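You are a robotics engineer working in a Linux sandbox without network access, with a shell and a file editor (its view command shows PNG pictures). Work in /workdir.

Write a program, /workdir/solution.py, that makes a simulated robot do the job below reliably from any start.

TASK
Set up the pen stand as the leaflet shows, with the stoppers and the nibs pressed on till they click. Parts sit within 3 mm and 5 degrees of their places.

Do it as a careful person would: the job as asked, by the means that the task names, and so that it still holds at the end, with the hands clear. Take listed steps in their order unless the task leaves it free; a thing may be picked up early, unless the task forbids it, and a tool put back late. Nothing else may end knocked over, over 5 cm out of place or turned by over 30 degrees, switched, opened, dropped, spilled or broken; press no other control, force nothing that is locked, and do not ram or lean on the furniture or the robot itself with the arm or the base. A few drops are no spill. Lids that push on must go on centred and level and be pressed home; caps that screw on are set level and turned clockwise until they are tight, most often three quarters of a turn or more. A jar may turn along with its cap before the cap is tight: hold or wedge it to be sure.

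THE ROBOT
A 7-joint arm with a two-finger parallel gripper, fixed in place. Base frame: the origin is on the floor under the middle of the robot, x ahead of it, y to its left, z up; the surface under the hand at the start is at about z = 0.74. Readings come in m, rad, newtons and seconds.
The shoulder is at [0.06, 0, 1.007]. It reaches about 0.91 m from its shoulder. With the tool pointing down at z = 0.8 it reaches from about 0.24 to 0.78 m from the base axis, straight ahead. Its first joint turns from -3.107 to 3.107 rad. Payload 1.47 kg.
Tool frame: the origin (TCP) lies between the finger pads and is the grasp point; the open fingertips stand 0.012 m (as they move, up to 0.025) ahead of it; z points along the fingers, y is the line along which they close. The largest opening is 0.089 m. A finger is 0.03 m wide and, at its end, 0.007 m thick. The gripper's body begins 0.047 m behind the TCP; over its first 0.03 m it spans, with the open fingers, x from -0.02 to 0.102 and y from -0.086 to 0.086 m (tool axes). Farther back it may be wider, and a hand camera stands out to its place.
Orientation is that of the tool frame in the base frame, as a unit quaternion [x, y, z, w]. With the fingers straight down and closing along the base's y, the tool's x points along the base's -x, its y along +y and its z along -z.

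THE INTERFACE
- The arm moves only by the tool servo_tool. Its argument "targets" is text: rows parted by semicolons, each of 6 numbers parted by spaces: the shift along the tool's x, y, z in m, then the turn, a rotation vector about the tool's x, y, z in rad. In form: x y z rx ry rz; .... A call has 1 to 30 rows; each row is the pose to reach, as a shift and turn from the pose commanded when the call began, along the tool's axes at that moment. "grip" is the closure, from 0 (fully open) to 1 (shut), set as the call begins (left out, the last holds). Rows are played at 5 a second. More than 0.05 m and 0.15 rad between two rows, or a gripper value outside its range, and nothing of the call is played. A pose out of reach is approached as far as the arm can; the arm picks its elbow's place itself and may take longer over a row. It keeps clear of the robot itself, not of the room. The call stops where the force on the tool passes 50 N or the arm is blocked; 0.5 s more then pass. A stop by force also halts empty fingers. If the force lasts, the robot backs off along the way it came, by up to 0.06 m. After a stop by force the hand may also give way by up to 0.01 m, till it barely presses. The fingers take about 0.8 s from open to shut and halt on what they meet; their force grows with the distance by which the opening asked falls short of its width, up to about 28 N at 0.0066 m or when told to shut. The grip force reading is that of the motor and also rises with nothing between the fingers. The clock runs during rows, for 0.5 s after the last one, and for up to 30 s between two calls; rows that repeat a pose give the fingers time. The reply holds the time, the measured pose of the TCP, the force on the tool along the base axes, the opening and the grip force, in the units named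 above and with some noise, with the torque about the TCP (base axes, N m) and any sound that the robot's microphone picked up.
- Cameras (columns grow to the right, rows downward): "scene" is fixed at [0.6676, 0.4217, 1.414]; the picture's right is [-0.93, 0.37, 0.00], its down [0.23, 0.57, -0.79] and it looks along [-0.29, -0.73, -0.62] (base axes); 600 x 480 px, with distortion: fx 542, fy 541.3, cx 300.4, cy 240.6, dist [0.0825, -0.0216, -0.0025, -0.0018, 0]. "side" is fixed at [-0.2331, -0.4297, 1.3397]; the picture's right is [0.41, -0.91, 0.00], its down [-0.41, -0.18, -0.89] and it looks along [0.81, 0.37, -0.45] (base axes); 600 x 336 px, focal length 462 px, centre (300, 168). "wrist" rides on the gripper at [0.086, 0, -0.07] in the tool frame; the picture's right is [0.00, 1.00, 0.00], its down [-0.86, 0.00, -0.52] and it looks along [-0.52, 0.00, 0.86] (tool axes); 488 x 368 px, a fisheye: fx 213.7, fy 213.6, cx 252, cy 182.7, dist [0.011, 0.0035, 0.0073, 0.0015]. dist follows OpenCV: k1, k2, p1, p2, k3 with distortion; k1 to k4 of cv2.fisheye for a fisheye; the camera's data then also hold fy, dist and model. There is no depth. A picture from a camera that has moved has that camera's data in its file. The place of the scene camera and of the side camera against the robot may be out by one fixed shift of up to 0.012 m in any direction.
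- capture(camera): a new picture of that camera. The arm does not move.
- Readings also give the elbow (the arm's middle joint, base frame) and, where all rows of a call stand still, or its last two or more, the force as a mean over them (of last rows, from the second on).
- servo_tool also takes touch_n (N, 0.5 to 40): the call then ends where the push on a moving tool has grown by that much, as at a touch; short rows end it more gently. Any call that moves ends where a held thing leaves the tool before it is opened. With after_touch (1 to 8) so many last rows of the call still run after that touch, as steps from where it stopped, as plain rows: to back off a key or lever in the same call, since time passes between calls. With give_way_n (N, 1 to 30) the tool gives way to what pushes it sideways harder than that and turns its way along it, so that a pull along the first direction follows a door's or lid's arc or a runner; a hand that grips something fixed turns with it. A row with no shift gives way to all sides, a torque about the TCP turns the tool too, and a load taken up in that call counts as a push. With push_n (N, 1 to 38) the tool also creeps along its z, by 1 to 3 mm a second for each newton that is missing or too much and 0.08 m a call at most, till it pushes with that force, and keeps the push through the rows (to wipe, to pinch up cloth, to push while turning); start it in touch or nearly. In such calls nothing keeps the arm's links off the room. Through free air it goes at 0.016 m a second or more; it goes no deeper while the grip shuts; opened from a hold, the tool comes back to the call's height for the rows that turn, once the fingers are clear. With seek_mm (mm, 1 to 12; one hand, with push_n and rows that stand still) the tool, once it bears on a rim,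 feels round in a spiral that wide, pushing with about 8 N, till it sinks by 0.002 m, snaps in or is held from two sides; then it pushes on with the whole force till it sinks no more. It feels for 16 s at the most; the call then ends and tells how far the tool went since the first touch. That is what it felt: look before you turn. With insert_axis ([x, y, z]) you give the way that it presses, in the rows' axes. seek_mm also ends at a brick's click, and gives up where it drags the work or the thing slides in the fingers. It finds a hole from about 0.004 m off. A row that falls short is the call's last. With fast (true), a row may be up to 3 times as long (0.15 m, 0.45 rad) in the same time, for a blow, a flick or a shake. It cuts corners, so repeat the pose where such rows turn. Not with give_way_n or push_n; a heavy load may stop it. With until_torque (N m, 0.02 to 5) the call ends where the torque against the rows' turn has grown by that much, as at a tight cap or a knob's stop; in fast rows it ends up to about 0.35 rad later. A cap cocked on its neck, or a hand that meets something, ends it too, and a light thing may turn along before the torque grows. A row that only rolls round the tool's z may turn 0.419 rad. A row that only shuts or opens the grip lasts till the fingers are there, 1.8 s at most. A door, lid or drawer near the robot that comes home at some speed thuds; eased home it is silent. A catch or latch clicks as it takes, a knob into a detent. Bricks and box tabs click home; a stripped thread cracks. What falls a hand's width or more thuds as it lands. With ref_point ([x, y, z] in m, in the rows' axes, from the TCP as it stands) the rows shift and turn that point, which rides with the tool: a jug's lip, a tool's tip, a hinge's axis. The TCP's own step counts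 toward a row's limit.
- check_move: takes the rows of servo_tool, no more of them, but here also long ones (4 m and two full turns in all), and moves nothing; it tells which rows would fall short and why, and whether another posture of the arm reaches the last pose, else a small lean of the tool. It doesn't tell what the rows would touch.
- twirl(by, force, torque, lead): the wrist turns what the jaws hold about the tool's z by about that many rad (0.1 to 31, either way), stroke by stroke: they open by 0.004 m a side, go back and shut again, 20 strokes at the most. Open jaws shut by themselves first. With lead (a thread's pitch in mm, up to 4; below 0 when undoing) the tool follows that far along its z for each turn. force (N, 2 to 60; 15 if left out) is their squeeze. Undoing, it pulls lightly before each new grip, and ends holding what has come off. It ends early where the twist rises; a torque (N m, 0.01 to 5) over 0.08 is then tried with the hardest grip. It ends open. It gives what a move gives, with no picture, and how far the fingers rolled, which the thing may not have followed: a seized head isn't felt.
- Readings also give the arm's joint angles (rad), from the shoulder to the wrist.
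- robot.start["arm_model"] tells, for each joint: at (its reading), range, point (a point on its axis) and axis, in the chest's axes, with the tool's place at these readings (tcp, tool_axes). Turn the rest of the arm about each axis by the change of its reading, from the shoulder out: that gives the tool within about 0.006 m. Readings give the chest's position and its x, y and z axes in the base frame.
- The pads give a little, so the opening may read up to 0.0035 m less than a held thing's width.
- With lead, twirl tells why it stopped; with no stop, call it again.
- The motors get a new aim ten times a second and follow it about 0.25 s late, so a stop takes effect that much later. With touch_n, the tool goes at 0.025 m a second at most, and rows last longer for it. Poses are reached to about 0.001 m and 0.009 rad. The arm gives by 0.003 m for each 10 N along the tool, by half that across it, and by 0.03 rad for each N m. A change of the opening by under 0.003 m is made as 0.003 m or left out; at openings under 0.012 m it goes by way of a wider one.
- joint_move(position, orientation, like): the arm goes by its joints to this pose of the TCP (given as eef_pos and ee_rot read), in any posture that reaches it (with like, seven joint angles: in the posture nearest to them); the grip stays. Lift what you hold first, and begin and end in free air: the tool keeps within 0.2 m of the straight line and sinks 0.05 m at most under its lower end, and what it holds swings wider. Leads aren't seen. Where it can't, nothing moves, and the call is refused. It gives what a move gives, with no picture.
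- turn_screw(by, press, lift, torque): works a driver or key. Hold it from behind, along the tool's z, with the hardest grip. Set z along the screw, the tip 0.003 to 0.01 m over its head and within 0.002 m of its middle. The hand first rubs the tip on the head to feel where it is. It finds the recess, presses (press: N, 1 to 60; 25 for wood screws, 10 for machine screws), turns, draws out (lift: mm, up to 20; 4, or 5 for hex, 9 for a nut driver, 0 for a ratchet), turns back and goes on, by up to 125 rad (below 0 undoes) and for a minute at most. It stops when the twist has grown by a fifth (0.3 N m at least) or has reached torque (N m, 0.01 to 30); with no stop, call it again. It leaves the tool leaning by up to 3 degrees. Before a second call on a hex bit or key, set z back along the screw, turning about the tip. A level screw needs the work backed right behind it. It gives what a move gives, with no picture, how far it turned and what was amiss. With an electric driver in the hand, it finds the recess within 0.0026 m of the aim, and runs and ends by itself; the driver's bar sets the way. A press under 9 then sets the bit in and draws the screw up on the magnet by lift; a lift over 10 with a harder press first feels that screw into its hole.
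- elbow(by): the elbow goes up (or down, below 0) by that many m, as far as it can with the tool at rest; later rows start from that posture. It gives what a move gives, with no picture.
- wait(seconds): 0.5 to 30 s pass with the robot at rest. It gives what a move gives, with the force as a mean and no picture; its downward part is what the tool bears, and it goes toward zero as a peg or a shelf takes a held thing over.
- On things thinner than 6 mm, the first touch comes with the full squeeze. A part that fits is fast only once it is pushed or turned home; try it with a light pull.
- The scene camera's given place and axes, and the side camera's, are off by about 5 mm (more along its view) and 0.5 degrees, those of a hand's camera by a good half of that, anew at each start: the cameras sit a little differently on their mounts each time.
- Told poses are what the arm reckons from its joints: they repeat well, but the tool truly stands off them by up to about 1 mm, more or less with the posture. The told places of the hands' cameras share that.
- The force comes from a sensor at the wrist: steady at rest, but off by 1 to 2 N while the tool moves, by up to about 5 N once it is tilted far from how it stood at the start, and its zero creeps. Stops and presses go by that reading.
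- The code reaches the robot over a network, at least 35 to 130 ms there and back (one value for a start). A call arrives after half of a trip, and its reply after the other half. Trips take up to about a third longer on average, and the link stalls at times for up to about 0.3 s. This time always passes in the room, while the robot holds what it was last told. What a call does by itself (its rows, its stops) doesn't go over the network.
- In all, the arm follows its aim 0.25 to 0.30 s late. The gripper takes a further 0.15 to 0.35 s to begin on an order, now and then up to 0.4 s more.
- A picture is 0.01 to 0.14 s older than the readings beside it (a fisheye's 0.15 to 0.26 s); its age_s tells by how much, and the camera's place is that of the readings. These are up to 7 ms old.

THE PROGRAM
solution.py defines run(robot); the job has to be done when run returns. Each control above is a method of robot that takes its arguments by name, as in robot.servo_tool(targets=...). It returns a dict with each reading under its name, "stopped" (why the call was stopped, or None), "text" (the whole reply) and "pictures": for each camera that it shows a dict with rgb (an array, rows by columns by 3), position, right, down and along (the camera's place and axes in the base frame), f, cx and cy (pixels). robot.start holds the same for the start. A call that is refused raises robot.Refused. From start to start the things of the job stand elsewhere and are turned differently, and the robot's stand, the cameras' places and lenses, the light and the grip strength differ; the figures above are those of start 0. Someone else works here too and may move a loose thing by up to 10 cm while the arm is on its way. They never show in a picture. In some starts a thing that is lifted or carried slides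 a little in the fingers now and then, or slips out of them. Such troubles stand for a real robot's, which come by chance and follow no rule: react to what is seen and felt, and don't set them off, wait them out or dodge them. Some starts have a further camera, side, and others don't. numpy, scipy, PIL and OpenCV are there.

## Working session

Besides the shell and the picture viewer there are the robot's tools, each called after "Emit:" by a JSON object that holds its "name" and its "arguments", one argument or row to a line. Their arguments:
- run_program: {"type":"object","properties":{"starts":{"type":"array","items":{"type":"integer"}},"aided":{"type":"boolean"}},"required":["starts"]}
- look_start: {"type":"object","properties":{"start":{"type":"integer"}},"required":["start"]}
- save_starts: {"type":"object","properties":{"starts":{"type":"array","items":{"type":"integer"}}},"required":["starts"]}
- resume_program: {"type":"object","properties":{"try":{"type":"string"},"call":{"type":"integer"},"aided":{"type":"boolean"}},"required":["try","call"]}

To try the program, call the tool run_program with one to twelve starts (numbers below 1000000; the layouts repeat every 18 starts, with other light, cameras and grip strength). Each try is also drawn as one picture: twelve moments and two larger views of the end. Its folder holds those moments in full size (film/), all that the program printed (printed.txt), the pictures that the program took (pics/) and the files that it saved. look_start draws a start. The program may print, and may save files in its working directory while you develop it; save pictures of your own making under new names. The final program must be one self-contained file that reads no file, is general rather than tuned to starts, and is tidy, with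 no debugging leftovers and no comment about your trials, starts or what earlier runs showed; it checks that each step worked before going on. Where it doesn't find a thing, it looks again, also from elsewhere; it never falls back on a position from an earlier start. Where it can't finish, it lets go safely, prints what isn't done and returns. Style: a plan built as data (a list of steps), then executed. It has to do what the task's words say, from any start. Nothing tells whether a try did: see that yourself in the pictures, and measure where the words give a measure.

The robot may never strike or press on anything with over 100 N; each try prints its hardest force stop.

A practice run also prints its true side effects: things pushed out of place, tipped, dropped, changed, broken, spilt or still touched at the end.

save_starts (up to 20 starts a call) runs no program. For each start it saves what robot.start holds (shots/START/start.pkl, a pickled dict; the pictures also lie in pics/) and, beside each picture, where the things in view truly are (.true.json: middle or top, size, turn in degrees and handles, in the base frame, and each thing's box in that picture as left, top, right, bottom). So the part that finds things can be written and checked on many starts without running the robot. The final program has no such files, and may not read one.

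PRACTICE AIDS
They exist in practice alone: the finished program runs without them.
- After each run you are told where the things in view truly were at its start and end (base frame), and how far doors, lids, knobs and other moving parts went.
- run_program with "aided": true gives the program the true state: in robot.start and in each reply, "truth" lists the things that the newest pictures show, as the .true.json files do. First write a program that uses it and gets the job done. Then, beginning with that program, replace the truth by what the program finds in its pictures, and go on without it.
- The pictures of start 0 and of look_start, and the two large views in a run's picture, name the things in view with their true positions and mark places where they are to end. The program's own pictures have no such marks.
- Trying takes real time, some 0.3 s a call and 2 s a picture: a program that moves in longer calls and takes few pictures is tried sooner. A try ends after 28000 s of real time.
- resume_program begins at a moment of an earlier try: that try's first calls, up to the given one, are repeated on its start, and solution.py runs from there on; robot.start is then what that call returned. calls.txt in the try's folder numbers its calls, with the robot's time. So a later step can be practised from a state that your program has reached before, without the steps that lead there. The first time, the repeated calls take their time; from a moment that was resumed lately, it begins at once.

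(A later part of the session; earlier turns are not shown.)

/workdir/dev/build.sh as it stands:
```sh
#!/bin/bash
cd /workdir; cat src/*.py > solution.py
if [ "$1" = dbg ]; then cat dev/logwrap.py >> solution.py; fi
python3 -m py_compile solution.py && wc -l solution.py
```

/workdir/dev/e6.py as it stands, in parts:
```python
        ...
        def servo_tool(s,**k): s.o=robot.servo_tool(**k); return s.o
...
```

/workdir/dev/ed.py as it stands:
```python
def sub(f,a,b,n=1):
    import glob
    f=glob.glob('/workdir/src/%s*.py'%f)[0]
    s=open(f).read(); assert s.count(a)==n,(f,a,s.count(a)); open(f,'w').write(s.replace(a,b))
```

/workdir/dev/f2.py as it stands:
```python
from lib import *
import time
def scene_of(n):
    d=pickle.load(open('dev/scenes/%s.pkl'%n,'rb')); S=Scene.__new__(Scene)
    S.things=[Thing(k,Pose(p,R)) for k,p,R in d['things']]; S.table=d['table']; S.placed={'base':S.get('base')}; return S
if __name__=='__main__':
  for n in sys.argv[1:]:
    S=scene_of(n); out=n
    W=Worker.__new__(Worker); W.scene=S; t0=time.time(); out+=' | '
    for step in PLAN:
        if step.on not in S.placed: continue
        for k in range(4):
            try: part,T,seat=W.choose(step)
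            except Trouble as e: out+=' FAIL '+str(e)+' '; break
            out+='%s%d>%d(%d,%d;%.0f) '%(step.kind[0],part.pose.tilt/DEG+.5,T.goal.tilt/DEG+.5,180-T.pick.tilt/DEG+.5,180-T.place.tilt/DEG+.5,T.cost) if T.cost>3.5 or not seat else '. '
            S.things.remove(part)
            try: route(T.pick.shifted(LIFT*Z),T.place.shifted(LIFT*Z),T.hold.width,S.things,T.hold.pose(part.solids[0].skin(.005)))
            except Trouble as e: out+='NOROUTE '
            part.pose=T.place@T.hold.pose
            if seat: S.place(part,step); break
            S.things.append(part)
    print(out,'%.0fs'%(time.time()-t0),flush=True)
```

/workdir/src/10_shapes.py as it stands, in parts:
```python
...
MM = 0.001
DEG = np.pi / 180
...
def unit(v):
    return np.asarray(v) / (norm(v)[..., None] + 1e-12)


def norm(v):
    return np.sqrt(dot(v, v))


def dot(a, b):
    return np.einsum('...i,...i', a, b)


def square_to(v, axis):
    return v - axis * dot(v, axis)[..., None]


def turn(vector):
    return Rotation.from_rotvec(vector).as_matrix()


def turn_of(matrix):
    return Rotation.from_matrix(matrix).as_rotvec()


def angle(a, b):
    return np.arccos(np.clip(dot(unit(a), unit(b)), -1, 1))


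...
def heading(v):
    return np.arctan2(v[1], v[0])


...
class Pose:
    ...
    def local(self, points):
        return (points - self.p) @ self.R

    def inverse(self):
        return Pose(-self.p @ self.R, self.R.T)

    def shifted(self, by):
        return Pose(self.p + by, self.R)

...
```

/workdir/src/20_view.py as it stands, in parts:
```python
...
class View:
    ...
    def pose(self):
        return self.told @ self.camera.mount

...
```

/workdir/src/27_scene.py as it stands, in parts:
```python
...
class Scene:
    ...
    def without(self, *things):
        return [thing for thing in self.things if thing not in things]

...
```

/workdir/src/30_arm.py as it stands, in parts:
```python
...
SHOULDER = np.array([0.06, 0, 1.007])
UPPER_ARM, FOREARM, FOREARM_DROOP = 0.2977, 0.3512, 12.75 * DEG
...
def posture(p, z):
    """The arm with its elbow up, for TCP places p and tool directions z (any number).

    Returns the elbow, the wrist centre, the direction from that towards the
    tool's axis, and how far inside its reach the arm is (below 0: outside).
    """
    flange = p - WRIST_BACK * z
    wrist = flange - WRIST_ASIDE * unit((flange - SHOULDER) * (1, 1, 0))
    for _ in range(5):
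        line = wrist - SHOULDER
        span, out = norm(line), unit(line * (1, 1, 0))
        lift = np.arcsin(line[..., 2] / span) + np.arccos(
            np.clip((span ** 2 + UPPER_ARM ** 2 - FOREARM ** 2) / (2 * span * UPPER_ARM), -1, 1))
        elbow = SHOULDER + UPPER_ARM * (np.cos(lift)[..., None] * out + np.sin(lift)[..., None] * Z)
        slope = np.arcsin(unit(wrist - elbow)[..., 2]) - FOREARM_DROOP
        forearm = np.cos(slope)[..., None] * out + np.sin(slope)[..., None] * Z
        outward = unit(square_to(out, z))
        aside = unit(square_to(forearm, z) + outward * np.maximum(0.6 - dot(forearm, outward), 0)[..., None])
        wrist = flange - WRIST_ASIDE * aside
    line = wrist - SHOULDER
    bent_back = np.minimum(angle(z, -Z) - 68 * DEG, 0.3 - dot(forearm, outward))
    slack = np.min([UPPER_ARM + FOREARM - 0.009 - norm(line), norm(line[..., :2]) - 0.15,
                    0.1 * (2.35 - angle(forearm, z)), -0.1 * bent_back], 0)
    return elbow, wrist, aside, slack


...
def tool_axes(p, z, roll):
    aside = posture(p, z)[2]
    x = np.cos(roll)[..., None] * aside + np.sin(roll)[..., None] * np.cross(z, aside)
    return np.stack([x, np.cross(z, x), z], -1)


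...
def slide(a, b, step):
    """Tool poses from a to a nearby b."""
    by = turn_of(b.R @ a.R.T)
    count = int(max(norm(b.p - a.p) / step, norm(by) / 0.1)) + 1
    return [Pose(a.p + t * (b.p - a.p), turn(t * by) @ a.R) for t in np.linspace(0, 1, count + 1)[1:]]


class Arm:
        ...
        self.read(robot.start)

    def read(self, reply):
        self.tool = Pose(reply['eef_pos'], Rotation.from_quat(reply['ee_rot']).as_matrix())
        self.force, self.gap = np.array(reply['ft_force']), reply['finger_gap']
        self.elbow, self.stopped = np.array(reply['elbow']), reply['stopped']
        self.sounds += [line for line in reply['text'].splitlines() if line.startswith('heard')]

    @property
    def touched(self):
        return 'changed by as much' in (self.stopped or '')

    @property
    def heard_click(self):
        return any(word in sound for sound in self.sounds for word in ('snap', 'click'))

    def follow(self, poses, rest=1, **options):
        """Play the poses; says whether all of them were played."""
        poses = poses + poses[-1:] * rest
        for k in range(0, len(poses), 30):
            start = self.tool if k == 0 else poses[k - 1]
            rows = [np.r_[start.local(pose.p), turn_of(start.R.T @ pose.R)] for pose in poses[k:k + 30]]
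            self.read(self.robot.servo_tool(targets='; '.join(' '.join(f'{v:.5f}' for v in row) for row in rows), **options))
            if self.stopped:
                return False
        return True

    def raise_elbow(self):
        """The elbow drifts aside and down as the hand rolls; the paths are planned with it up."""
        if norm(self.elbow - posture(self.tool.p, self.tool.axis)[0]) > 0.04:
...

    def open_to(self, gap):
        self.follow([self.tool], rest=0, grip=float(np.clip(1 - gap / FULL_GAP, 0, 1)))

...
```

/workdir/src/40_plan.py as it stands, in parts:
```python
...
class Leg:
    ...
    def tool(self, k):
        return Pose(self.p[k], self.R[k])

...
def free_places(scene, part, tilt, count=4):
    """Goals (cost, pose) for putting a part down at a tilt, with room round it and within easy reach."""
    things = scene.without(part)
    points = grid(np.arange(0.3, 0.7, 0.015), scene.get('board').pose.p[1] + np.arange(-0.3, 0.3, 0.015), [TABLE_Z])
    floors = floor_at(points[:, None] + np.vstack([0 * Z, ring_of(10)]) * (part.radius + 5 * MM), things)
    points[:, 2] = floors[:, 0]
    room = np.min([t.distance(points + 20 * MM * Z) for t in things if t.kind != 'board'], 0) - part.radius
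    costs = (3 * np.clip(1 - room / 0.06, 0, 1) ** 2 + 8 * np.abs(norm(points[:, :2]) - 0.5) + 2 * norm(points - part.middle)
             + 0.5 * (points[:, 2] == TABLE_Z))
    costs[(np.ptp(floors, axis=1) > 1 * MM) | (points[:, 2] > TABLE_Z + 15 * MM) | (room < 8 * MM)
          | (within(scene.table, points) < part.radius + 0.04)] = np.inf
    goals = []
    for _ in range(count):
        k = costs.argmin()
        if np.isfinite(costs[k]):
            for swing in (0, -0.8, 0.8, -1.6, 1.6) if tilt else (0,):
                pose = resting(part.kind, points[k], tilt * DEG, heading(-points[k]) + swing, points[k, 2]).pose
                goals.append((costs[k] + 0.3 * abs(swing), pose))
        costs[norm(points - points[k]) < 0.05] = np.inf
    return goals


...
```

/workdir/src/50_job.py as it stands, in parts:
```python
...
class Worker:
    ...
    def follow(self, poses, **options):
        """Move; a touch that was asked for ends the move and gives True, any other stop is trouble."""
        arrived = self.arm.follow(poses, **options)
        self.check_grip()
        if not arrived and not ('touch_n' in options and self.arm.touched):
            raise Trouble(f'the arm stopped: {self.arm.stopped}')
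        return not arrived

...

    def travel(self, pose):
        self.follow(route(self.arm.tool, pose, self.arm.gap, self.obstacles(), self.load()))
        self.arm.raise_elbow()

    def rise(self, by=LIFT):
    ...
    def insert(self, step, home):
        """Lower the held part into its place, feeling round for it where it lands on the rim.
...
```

```bash
cd /workdir; python3 - <<'E'
import sys; sys.path.insert(0,'dev')
from ed import sub
sub('30','''        outward = unit(square_to(out, z))
        aside = unit(square_to(forearm, z) + outward * np.maximum(0.6 - dot(forearm, outward), 0)[..., None])
''','''        outward = np.cross(z, np.cross(Z, out))
        bend = dot(forearm, outward)
        aside = unit(square_to(forearm, z) + outward * np.maximum(0.1 - bend, 0)[..., None])
''')
sub('30','''    bent_back = np.minimum(angle(z, -Z) - 68 * DEG, 0.3 - dot(forearm, outward))
    slack = np.min([UPPER_ARM + FOREARM - 0.009 - norm(line), norm(line[..., :2]) - 0.15,
                    0.1 * (2.35 - angle(forearm, z)), -0.1 * bent_back], 0)
''','''    kink = np.hypot(np.maximum(bend, 0), dot(z, np.cross(Z, out))) + 1.5 * np.minimum(bend, 0)
    slack = np.min([UPPER_ARM + FOREARM - 0.009 - norm(line), norm(line[..., :2]) - 0.15,
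                    0.1 * (2.35 - angle(forearm, z)), 0.1 * (kink - 0.25)], 0)
''')
sub('30','''    tool's axis, and how far inside its reach the arm is (below 0: outside).
''','''    tool's axis, and how far inside its reach the arm is (below 0: outside).
    A straight wrist counts as out of reach, as the arm flips over there.
''')
sub('30','''            start = self.tool if k == 0 else poses[k - 1]
            rows = [np.r_[start.local(pose.p), turn_of(start.R.T @ pose.R)] for pose in poses[k:k + 30]]
            self.read(self.robot.servo_tool(targets='; '.join(' '.join(f'{v:.5f}' for v in row) for row in rows), **options))
            if self.stopped:
''','''            rows = [self.tool.inverse() @ pose for pose in poses[k:k + 30]]
            text = '; '.join(' '.join(f'{v:.5f}' for v in (*row.p, *turn_of(row.R))) for row in rows)
            self.read(self.robot.servo_tool(targets=text, **options))
            left = self.tool.inverse() @ poses[k:k + 30][-1]
            if not self.stopped and (norm(left.p) > 9 * MM or norm(turn_of(left.R)) > 4 * DEG):
                self.stopped = 'it fell short of its aim'
            if self.stopped:
''')
sub('30','''        self.elbow, self.stopped = np.array(reply['elbow']), reply['stopped']
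''','''        self.elbow, self.joints, self.stopped = np.array(reply['elbow']), reply['joint angles'], reply['stopped']
''')
sub('30','''    def open_to(self, gap):''','''    @property
    def flipped(self):
        return abs(self.joints[4]) > 2.3 or self.joints[5] < -0.3

    def unflip(self):
        """Rise, and go by the joints to the arm's usual posture."""
        self.follow(slide(self.tool, self.tool.shifted(max(1.03 - self.tool.p[2], 0) * Z), 0.02))
        bearing = heading(self.tool.p - SHOULDER)
        p = SHOULDER + turn(bearing * Z) @ (0.4, 0, 0.09)
        quaternion = Rotation.from_matrix(tool_axes(p, -Z, np.array(0))).as_quat()
        self.read(self.robot.joint_move(position=p.tolist(), orientation=quaternion.tolist(),
                                        like=[float(bearing), -0.19, 0, 1.9, 0, 1.43, 0]))

    def open_to(self, gap):''')
sub('50','''    def travel(self, pose):
''','''    def travel(self, pose):
        if self.arm.flipped:
            self.arm.unflip()
''')
sub('40','heading(-points[k]) + swing','heading(points[k]) + swing')
E
dev/build.sh dbg; time (python3 dev/f2.py 0 1 2 3 4 5 6 7 8 > /tmp/a.txt & python3 dev/f2.py 9 10 11 12 13 14 15 16 17 > /tmp/b.txt; wait); cat /tmp/a.txt /tmp/b.txt
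```

```text
1714 solution.py
0 | . . . . . . . .  11s
1 | . . . s112>51(10,51;11) s51>0(33,18;4) . . . . .  19s
2 | . i89>76(36,44;15) i76>0(40,36;6) . . . . . n0>0(12,12;4) .  15s
3 | . . . . . . . .  10s
4 | . i76>76(8,8;3) i76>0(40,36;6) . . . . . . .  15s
5 | . . . . . . . .  12s
6 | . i81>0(39,42;7) . . s64>0(23,54;18) . . . . .  11s
7 | i88>76(14,26;6) i76>0(40,36;6) . i88>76(39,50;13) i76>0(40,36;6) . . . . . n0>0(12,12;4) .  15s
8 | . . . s115>51(37,27;9) s51>0(33,18;4) . . . . .  18s
9 | . i78>0(32,48;10) . . . . . . .  12s
10 | . i76>76(8,8;2) i76>0(40,36;6) . . . . . . .  13s
11 | . i75>0(34,42;8) . . s113>51(35,27;9) s51>0(33,18;4) . . . . .  16s
12 | . i0>0(12,12;5) . s115>51(37,27;10) s51>0(33,18;4) . . . . .  22s
13 | . . . s116>51(26,39;11) s51>0(33,18;3) . . . . .  15s
14 | i77>0(10,78;20) . i77>0(30,48;10) . . . . . . .  14s
15 | . i80>0(38,42;9) . . . . . . .  13s
16 | .  FAIL no inkwell is in sight . . . . .  9s
17 | .  FAIL no inkwell is in sight . . . n0>0(12,12;5) .  8s
real	2m7.203s
user	4m8.320s
sys	0m0.264s
```

```bash
cd /workdir; python3 - <<'E'
import sys; sys.path.insert(0,'dev')
from ed import sub
sub('50','''        for part in parts:
            things = self.scene.without(part)
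''','''        awkward = []
        for part in parts:
            things = self.scene.without(part)
''')
sub('50','''                if transfer:
                    return part, transfer, False
''','''                if transfer and transfer.cost < AWKWARD:
                    return part, transfer, False
                awkward += [(part, transfer, False)] if transfer else []
        if awkward:
            return awkward[0]
''')
sub('50','LOOKOUTS = ','AWKWARD = 14\nLOOKOUTS = ')
E
dev/build.sh dbg; python3 dev/f2.py 14 > /tmp/a.txt & python3 dev/f2.py 6 > /tmp/b.txt; wait; cat /tmp/a.txt /tmp/b.txt
```

```text
1719 solution.py
14 | i77>76(7,8;2) i76>0(40,36;6) . i77>0(30,48;10) . . . . . . .  14s
6 | . i81>0(39,42;7) . . s64>51(9,21;6) s51>0(33,18;3) . . . . .  13s
```

Emit:
{"name": "run_program", "arguments": {
  "starts": [73,74,78,79,80,81,84,85,86,87],
  "aided": true
}}

```text
start 73: the program ran to its end; ended at 1382 s after 559 calls; force stops 0; side effects: none; picture: runs/020_start73/film.png
truly, at the start (base frame, m): slate stand base middle [0.66, 0.152, 0.779], turned 90.0 degrees; china inkwell middle [0.659, 0.279, 0.766], turned -174.0 degrees; black pen holder middle [0.647, 0.031, 0.82], turned 90.0 degrees; china inkwell middle [0.736, 0.304, 0.766], turned -48.0 degrees; red pen holder middle [0.697, 0.031, 0.82], turned 90.0 degrees; brass stopper middle [0.451, 0.336, 0.752], turned 71.0 degrees; gilt nib middle [0.547, 0.031, 0.799], turned -90.0 degrees; brass stopper middle [0.513, 0.153, 0.764], turned -179.0 degrees; gilt nib middle [0.597, 0.031, 0.799], turned -90.0 degrees; nib block middle [0.622, 0.031, 0.768], turned -90.0 degrees
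truly, at the end (base frame, m): slate stand base middle [0.66, 0.152, 0.779], turned 90.0 degrees; china inkwell middle [0.675, 0.122, 0.776], turned 175.0 degrees; black pen holder middle [0.629, 0.088, 0.838], turned 95.0 degrees; china inkwell middle [0.675, 0.182, 0.776], turned -29.0 degrees; red pen holder middle [0.629, 0.216, 0.838], turned 104.0 degrees; brass stopper middle [0.675, 0.182, 0.8], turned -179.0 degrees; gilt nib middle [0.547, 0.031, 0.799], turned -90.0 degrees; brass stopper middle [0.675, 0.122, 0.8], turned 175.0 degrees; gilt nib middle [0.597, 0.031, 0.799], turned -90.0 degrees; nib block middle [0.622, 0.031, 0.768], turned -90.0 degrees; brown desk board middle [0.617, 0.176, 0.745], turned -90.0 degrees
Looking again: no nib is in sight
Looking again: no nib is in sight
Looking again: no nib is in sight
Looking again: no nib is in sight
Looking again: no nib is in sight
Looking again: no nib is in sight
Looking again: no nib is in sight
Looking again: no nib is in sight
Looking again: no nib is in sight
Looking again: no nib is in sight
Looking again: no nib is in sight
Looking again: no nib is in sight
Looking again: no nib is in sight
Looking again: no nib is in sight
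Not done: left nib, right nib

start 74: the program ran to its end; ended at 1406 s after 567 calls; force stops 0; side effects: none; picture: runs/020_start74/film.png
truly, at the start (base frame, m): slate stand base middle [0.636, 0.315, 0.779], turned -89.0 degrees; china inkwell middle [0.773, 0.442, 0.76], turned 85.0 degrees; black pen holder middle [0.634, 0.17, 0.82], turned 91.0 degrees; china inkwell middle [0.641, 0.463, 0.766], turned 80.0 degrees; red pen holder middle [0.684, 0.171, 0.82], turned 91.0 degrees; brass stopper middle [0.475, 0.279, 0.764], turned 149.0 degrees; gilt nib middle [0.534, 0.168, 0.799], turned -89.0 degrees; brass stopper middle [0.531, 0.334, 0.764], turned 121.0 degrees; gilt nib middle [0.584, 0.169, 0.799], turned -89.0 degrees; brown desk board middle [0.601, 0.315, 0.745], turned -89.0 degrees; nib block middle [0.609, 0.17, 0.768], turned -89.0 degrees
truly, at the end (base frame, m): slate stand base middle [0.636, 0.315, 0.779], turned -89.0 degrees; china inkwell middle [0.62, 0.285, 0.776], turned -129.0 degrees; black pen holder middle [0.664, 0.38, 0.838], turned 106.0 degrees; china inkwell middle [0.619, 0.344, 0.776], turned 71.0 degrees; red pen holder middle [0.667, 0.251, 0.838], turned 97.0 degrees; brass stopper middle [0.62, 0.285, 0.8], turned 135.0 degrees; gilt nib middle [0.533, 0.168, 0.799], turned -89.0 degrees; brass stopper middle [0.619, 0.344, 0.8], turned 115.0 degrees; gilt nib middle [0.583, 0.169, 0.799], turned -89.0 degrees; nib block middle [0.608, 0.17, 0.768], turned -89.0 degrees; brown desk board middle [0.601, 0.315, 0.745], turned -89.0 degrees
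Looking again: the inkwell did not stay as it was put down
Looking again: no nib is in sight
Looking again: no nib is in sight
Looking again: no nib is in sight
Looking again: no nib is in sight
Looking again: no nib is in sight
Looking again: no nib is in sight
Looking again: no nib is in sight
Looking again: no nib is in sight
Looking again: no nib is in sight
Looking again: no nib is in sight
Looking again: no nib is in sight
Looking again: no nib is in sight
Looking again: no nib is in sight
Not done: left nib, right nib

start 78: the program ran to its end; ended at 758 s after 369 calls; force stops 0; side effects: none; picture: runs/020_start78/film.png
truly, at the start (base frame, m): slate stand base middle [0.625, -0.122, 0.779], turned -144.0 degrees; china inkwell middle [0.44, 0.026, 0.76], turned -139.0 degrees; black pen holder middle [0.492, -0.198, 0.82], turned 47.0 degrees; china inkwell middle [0.72, -0.018, 0.766], turned 47.0 degrees; red pen holder middle [0.529, -0.232, 0.82], turned 47.0 degrees; brass stopper middle [0.782, -0.052, 0.756], turned 140.0 degrees; gilt nib middle [0.419, -0.13, 0.799], turned -133.0 degrees; brass stopper middle [0.539, -0.028, 0.764], turned 78.0 degrees; gilt nib middle [0.455, -0.164, 0.799], turned -133.0 degrees
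truly, at the end (base frame, m): slate stand base middle [0.625, -0.122, 0.779], turned -144.0 degrees; china inkwell middle [0.591, -0.127, 0.776], turned -15.0 degrees; black pen holder middle [0.694, -0.108, 0.838], turned 75.0 degrees; china inkwell middle [0.639, -0.092, 0.776], turned 38.0 degrees; red pen holder middle [0.591, -0.184, 0.838], turned 57.0 degrees; brass stopper middle [0.591, -0.127, 0.8], turned 92.0 degrees; gilt nib middle [0.694, -0.108, 0.913], turned -145.0 degrees; brass stopper middle [0.639, -0.092, 0.8], turned 68.0 degrees; gilt nib middle [0.591, -0.184, 0.913], turned -143.0 degrees; brown desk board middle [0.568, -0.071, 0.745], turned -133.0 degrees; nib block middle [0.474, -0.181, 0.768], turned -133.0 degrees
Looking again: the arm stopped: it fell short of its aim
Looking again: no nib can be reached
Looking again: no nib is in sight
Looking again: no nib can be reached
Looking again: no nib can be reached
The pen stand is set up.

start 79: the program ran to its end; ended at 1057 s after 475 calls; force stops 0; side effects: none; picture: runs/020_start79/film.png
truly, at the start (base frame, m): slate stand base middle [0.634, 0.353, 0.779], turned -82.0 degrees; china inkwell middle [0.762, 0.308, 0.761], turned 93.0 degrees; black pen holder middle [0.649, 0.209, 0.82], turned 98.0 degrees; china inkwell middle [0.75, 0.485, 0.761], turned -66.0 degrees; red pen holder middle [0.698, 0.216, 0.82], turned 98.0 degrees; brass stopper middle [0.609, 0.504, 0.764], turned -161.0 degrees; gilt nib middle [0.55, 0.195, 0.799], turned -82.0 degrees; brass stopper middle [0.522, 0.315, 0.764], turned -76.0 degrees; gilt nib middle [0.599, 0.202, 0.799], turned -82.0 degrees; nib block middle [0.624, 0.206, 0.768], turned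 -82.0 degrees
truly, at the end (base frame, m): slate stand base middle [0.634, 0.353, 0.779], turned -82.0 degrees; china inkwell middle [0.614, 0.38, 0.776], turned 65.0 degrees; black pen holder middle [0.654, 0.421, 0.838], turned 112.0 degrees; china inkwell middle [0.622, 0.322, 0.776], turned -84.0 degrees; red pen holder middle [0.672, 0.294, 0.838], turned 108.0 degrees; brass stopper middle [0.622, 0.322, 0.8], turned -167.0 degrees; gilt nib middle [0.564, 0.211, 0.784], turned -33.0 degrees; brass stopper middle [0.614, 0.38, 0.8], turned -74.0 degrees; gilt nib middle [0.599, 0.202, 0.799], turned -82.0 degrees; nib block middle [0.624, 0.206, 0.768], turned -82.0 degrees; brown desk board middle [0.599, 0.349, 0.745], turned -82.0 degrees
Looking again: the stopper is no longer between the fingers
Looking again: the stopper is not where it was
Looking again: no nib can be reached
Looking again: no nib can be reached
Looking again: no nib can be reached
Looking again: no nib can be reached
Looking again: no nib can be reached
Looking again: no nib can be reached
Looking again: no nib can be reached
Looking again: no nib can be reached
Looking again: no nib can be reached
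Looking again: no nib can be reached
Looking again: no nib can be reached
Looking again: no nib can be reached
Not done: left nib, right nib

start 80: the program ran to its end; ended at 446 s after 275 calls; force stops 0; side effects: none; picture: runs/020_start80/film.png
truly, at the start (base frame, m): slate stand base middle [0.611, 0.213, 0.779], turned -91.0 degrees; china inkwell middle [0.59, 0.338, 0.766], turned 166.0 degrees; black pen holder middle [0.604, 0.068, 0.82], turned 89.0 degrees; china inkwell middle [0.687, 0.346, 0.766], turned -174.0 degrees; red pen holder middle [0.654, 0.067, 0.82], turned 89.0 degrees; brass stopper middle [0.416, 0.359, 0.751], turned 24.0 degrees; gilt nib middle [0.504, 0.07, 0.799], turned -91.0 degrees; brass stopper middle [0.475, 0.155, 0.764], turned -19.0 degrees; gilt nib middle [0.554, 0.069, 0.799], turned -91.0 degrees; brown desk board middle [0.576, 0.214, 0.745], turned -91.0 degrees; nib block middle [0.579, 0.069, 0.768], turned -91.0 degrees
truly, at the end (base frame, m): slate stand base middle [0.61, 0.213, 0.779], turned -91.0 degrees; china inkwell middle [0.594, 0.243, 0.776], turned 159.0 degrees; black pen holder middle [0.641, 0.276, 0.838], turned 104.0 degrees; china inkwell middle [0.594, 0.183, 0.776], turned -173.0 degrees; red pen holder middle [0.639, 0.149, 0.838], turned 98.0 degrees; brass stopper middle [0.594, 0.183, 0.8], turned 84.0 degrees; gilt nib middle [0.639, 0.149, 0.913], turned -90.0 degrees; brass stopper middle [0.594, 0.243, 0.8], turned -18.0 degrees; gilt nib middle [0.641, 0.276, 0.913], turned -91.0 degrees; nib block middle [0.578, 0.069, 0.768], turned -91.0 degrees; brown desk board middle [0.575, 0.214, 0.745], turned -91.0 degrees
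Looking again: the inkwell is not where it was
The pen stand is set up.

start 81: the program ran to its end; ended at 1312 s after 542 calls; force stops 0; side effects: none; picture: runs/020_start81/film.png
truly, at the start (base frame, m): slate stand base middle [0.652, 0.112, 0.779], turned -179.0 degrees; china inkwell middle [0.446, 0.227, 0.76], turned 105.0 degrees; black pen holder middle [0.653, 0.002, 0.82], turned 92.0 degrees; china inkwell middle [0.598, 0.316, 0.766], turned 18.0 degrees; red pen holder middle [0.703, 0.004, 0.82], turned 92.0 degrees; brass stopper middle [0.502, 0.142, 0.764], turned -51.0 degrees; gilt nib middle [0.553, 0.0, 0.799], turned -88.0 degrees; brass stopper middle [0.621, 0.235, 0.764], turned 27.0 degrees; gilt nib middle [0.603, 0.001, 0.799], turned -88.0 degrees; nib block middle [0.628, 0.002, 0.768], turned -88.0 degrees; brown desk board middle [0.618, 0.147, 0.745], turned -88.0 degrees
truly, at the end (base frame, m): slate stand base middle [0.652, 0.111, 0.779], turned -179.0 degrees; china inkwell middle [0.622, 0.127, 0.776], turned 6.0 degrees; black pen holder middle [0.716, 0.082, 0.838], turned 96.0 degrees; china inkwell middle [0.682, 0.128, 0.776], turned -2.0 degrees; red pen holder middle [0.589, 0.081, 0.838], turned 100.0 degrees; brass stopper middle [0.622, 0.127, 0.8], turned -56.0 degrees; gilt nib middle [0.552, 0.0, 0.799], turned -88.0 degrees; brass stopper middle [0.682, 0.128, 0.8], turned 13.0 degrees; gilt nib middle [0.602, 0.001, 0.799], turned -88.0 degrees; nib block middle [0.627, 0.002, 0.768], turned -88.0 degrees; brown desk board middle [0.618, 0.147, 0.745], turned -88.0 degrees
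Looking again: no nib is in sight
Looking again: no nib is in sight
Looking again: no nib is in sight
Looking again: no nib is in sight
Looking again: no nib is in sight
Looking again: no nib is in sight
Looking again: no nib is in sight
Looking again: no nib is in sight
Looking again: no nib is in sight
Looking again: no nib is in sight
Looking again: no nib is in sight
Looking again: no nib is in sight
Looking again: no nib is in sight
Looking again: no nib is in sight
Not done: left nib, right nib

start 84: the program ran to its end; ended at 1256 s after 440 calls; force stops 0; side effects: none; picture: runs/020_start84/film.png
truly, at the start (base frame, m): slate stand base middle [0.639, 0.213, 0.779], turned -100.0 degrees; china inkwell middle [0.641, 0.377, 0.766], turned -96.0 degrees; black pen holder middle [0.609, 0.071, 0.82], turned 80.0 degrees; china inkwell middle [0.744, 0.342, 0.766], turned 174.0 degrees; red pen holder middle [0.658, 0.062, 0.82], turned 80.0 degrees; brass stopper middle [0.459, 0.376, 0.752], turned -75.0 degrees; gilt nib middle [0.51, 0.088, 0.799], turned -100.0 degrees; brass stopper middle [0.511, 0.163, 0.764], turned 104.0 degrees; gilt nib middle [0.559, 0.079, 0.799], turned -100.0 degrees; clear pane middle [0.605, -0.395, 0.777], turned -90.0 degrees; nib block middle [0.584, 0.075, 0.768], turned -100.0 degrees; clear pane middle [0.647, -0.395, 0.777], turned -90.0 degrees; clear pane middle [0.689, -0.395, 0.777], turned -90.0 degrees; backing board middle [0.73, -0.395, 0.777], turned -90.0 degrees; slotted pane stand middle [0.708, -0.395, 0.748], turned -90.0 degrees
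truly, at the end (base frame, m): slate stand base middle [0.639, 0.213, 0.779], turned -100.0 degrees; china inkwell middle [0.628, 0.244, 0.776], turned -106.0 degrees; black pen holder middle [0.609, 0.071, 0.82], turned 80.0 degrees; china inkwell middle [0.617, 0.186, 0.776], turned -155.0 degrees; red pen holder middle [0.658, 0.062, 0.82], turned 80.0 degrees; brass stopper middle [0.459, 0.376, 0.752], turned -75.0 degrees; gilt nib middle [0.51, 0.088, 0.799], turned -100.0 degrees; brass stopper middle [0.51, 0.22, 0.764], turned 104.0 degrees; gilt nib middle [0.559, 0.079, 0.799], turned -100.0 degrees; nib block middle [0.584, 0.075, 0.768], turned -100.0 degrees; brown desk board middle [0.604, 0.219, 0.745], turned -100.0 degrees
Looking again: the left inkwell is not seen in its place
Looking again: the left inkwell is not where it was
Looking again: the left inkwell is not where it was
Looking again: the left inkwell is not where it was
Looking again: the left inkwell is not where it was
Looking again: the left inkwell is not where it was
Looking again: the left inkwell is not where it was
Looking again: the left inkwell is not where it was
Looking again: the left inkwell is not where it was
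Looking again: the left inkwell is not where it was
Looking again: the right inkwell is not where it was
Looking again: the right inkwell is not where it was
Looking again: the right inkwell is not where it was
Looking again: the right inkwell is not where it was
Not done: left stopper, right stopper, black holder, red holder, left nib, right nib

start 85: the program ran to its end; ended at 1140 s after 416 calls; force stops 0; side effects: ps well0 broken; picture: runs/020_start85/film.png
truly, at the start (base frame, m): slate stand base middle [0.494, 0.218, 0.779], turned -83.0 degrees; china inkwell middle [0.348, 0.354, 0.766], turned 104.0 degrees; black pen holder middle [0.508, 0.074, 0.82], turned 97.0 degrees; china inkwell middle [0.441, 0.372, 0.766], turned 10.0 degrees; red pen holder middle [0.557, 0.08, 0.82], turned 97.0 degrees; brass stopper middle [0.291, 0.192, 0.752], turned 103.0 degrees; gilt nib middle [0.408, 0.061, 0.799], turned -83.0 degrees; brass stopper middle [0.398, 0.267, 0.764], turned -142.0 degrees; gilt nib middle [0.458, 0.067, 0.799], turned -83.0 degrees; nib block middle [0.483, 0.07, 0.768], turned -83.0 degrees
truly, at the end (base frame, m): slate stand base middle [0.494, 0.218, 0.779], turned -83.0 degrees; china inkwell middle [-8.197, -0.069, -59.996], turned -162.0 degrees; black pen holder middle [0.515, 0.285, 0.838], turned 123.0 degrees; china inkwell middle [0.473, 0.246, 0.776], turned -3.0 degrees; red pen holder middle [0.532, 0.159, 0.838], turned 108.0 degrees; brass stopper middle [0.291, 0.192, 0.752], turned 103.0 degrees; gilt nib middle [0.532, 0.159, 0.913], turned -83.0 degrees; brass stopper middle [0.473, 0.246, 0.8], turned -151.0 degrees; gilt nib middle [0.515, 0.285, 0.913], turned -83.0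 degrees; nib block middle [0.483, 0.07, 0.768], turned -83.0 degrees; brown desk board middle [0.459, 0.214, 0.745], turned -83.0 degrees; leaflet middle [0.774, 0.279, 0.873], turned -88.0 degrees
Looking again: the inkwell is no longer between the fingers
Looking again: no inkwell is in sight
Looking again: no inkwell is in sight
Looking again: no inkwell is in sight
Looking again: no inkwell is in sight
Looking again: no inkwell is in sight
Looking again: no inkwell is in sight
Looking again: no inkwell is in sight
Looking again: no inkwell is in sight
Not done: right inkwell, right stopper

start 86: the program ran to its end; ended at 428 s after 271 calls; force stops 0; side effects: none; picture: runs/020_start86/film.png
truly, at the start (base frame, m): slate stand base middle [0.598, 0.158, 0.779], turned -90.0 degrees; china inkwell middle [0.724, 0.258, 0.76], turned -51.0 degrees; black pen holder middle [0.592, 0.013, 0.82], turned 90.0 degrees; china inkwell middle [0.389, 0.158, 0.76], turned -104.0 degrees; red pen holder middle [0.642, 0.013, 0.82], turned 90.0 degrees; brass stopper middle [0.496, 0.313, 0.764], turned 72.0 degrees; gilt nib middle [0.492, 0.014, 0.799], turned -90.0 degrees; brass stopper middle [0.493, 0.106, 0.764], turned -149.0 degrees; gilt nib middle [0.542, 0.014, 0.799], turned -90.0 degrees; nib block middle [0.567, 0.014, 0.768], turned -90.0 degrees; brown desk board middle [0.563, 0.159, 0.745], turned -90.0 degrees
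truly, at the end (base frame, m): slate stand base middle [0.598, 0.158, 0.779], turned -90.0 degrees; china inkwell middle [0.582, 0.188, 0.776], turned -45.0 degrees; black pen holder middle [0.628, 0.222, 0.838], turned 109.0 degrees; china inkwell middle [0.581, 0.128, 0.776], turned 126.0 degrees; red pen holder middle [0.627, 0.094, 0.838], turned 100.0 degrees; brass stopper middle [0.581, 0.128, 0.8], turned 55.0 degrees; gilt nib middle [0.627, 0.094, 0.913], turned -90.0 degrees; brass stopper middle [0.582, 0.188, 0.8], turned -144.0 degrees; gilt nib middle [0.628, 0.222, 0.913], turned -89.0 degrees; nib block middle [0.567, 0.014, 0.768], turned -90.0 degrees; brown desk board middle [0.563, 0.159, 0.745], turned -90.0 degrees
The pen stand is set up.

start 87: the program ran to its end; ended at 972 s after 425 calls; force stops 0; side effects: none; picture: runs/020_start87/film.png
truly, at the start (base frame, m): slate stand base middle [0.595, 0.221, 0.779], turned -93.0 degrees; china inkwell middle [0.386, 0.202, 0.761], turned -93.0 degrees; black pen holder middle [0.582, 0.077, 0.82], turned 87.0 degrees; china inkwell middle [0.689, 0.345, 0.766], turned 121.0 degrees; red pen holder middle [0.632, 0.074, 0.82], turned 87.0 degrees; brass stopper middle [0.457, 0.34, 0.764], turned -177.0 degrees; gilt nib middle [0.482, 0.082, 0.799], turned -93.0 degrees; brass stopper middle [0.495, 0.244, 0.764], turned -29.0 degrees; gilt nib middle [0.532, 0.079, 0.799], turned -93.0 degrees; nib block middle [0.557, 0.078, 0.768], turned -93.0 degrees
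truly, at the end (base frame, m): slate stand base middle [0.595, 0.221, 0.779], turned -93.0 degrees; china inkwell middle [0.577, 0.191, 0.776], turned -174.0 degrees; black pen holder middle [0.628, 0.283, 0.838], turned 107.0 degrees; china inkwell middle [0.581, 0.252, 0.776], turned 119.0 degrees; red pen holder middle [0.621, 0.156, 0.838], turned 97.0 degrees; brass stopper middle [0.577, 0.191, 0.8], turned 159.0 degrees; gilt nib middle [0.5, 0.096, 0.784], turned -41.0 degrees; brass stopper middle [0.581, 0.252, 0.8], turned -31.0 degrees; gilt nib middle [0.628, 0.283, 0.913], turned -96.0 degrees; nib block middle [0.557, 0.078, 0.768], turned -93.0 degrees; brown desk board middle [0.56, 0.223, 0.745], turned -93.0 degrees
Looking again: no nib can be reached
Looking again: no nib can be reached
Looking again: no nib can be reached
Looking again: no nib can be reached
Looking again: no nib can be reached
Looking again: no nib can be reached
Looking again: no nib can be reached
Looking again: no nib can be reached
Looking again: no nib can be reached
Looking again: no nib can be reached
Looking again: no nib can be reached
Looking again: no nib can be reached
Looking again: no nib can be reached
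Not done: right nib
```

```bash
cd /workdir && ls && wc -l src/*.py
```

```text
__pycache__
dev
pics
runs
shots
solution.py
src
start0
  351 src/10_shapes.py
  173 src/20_view.py
  245 src/25_find.py
  101 src/27_scene.py
  142 src/30_arm.py
  200 src/40_plan.py
  409 src/50_job.py
 1621 total
```

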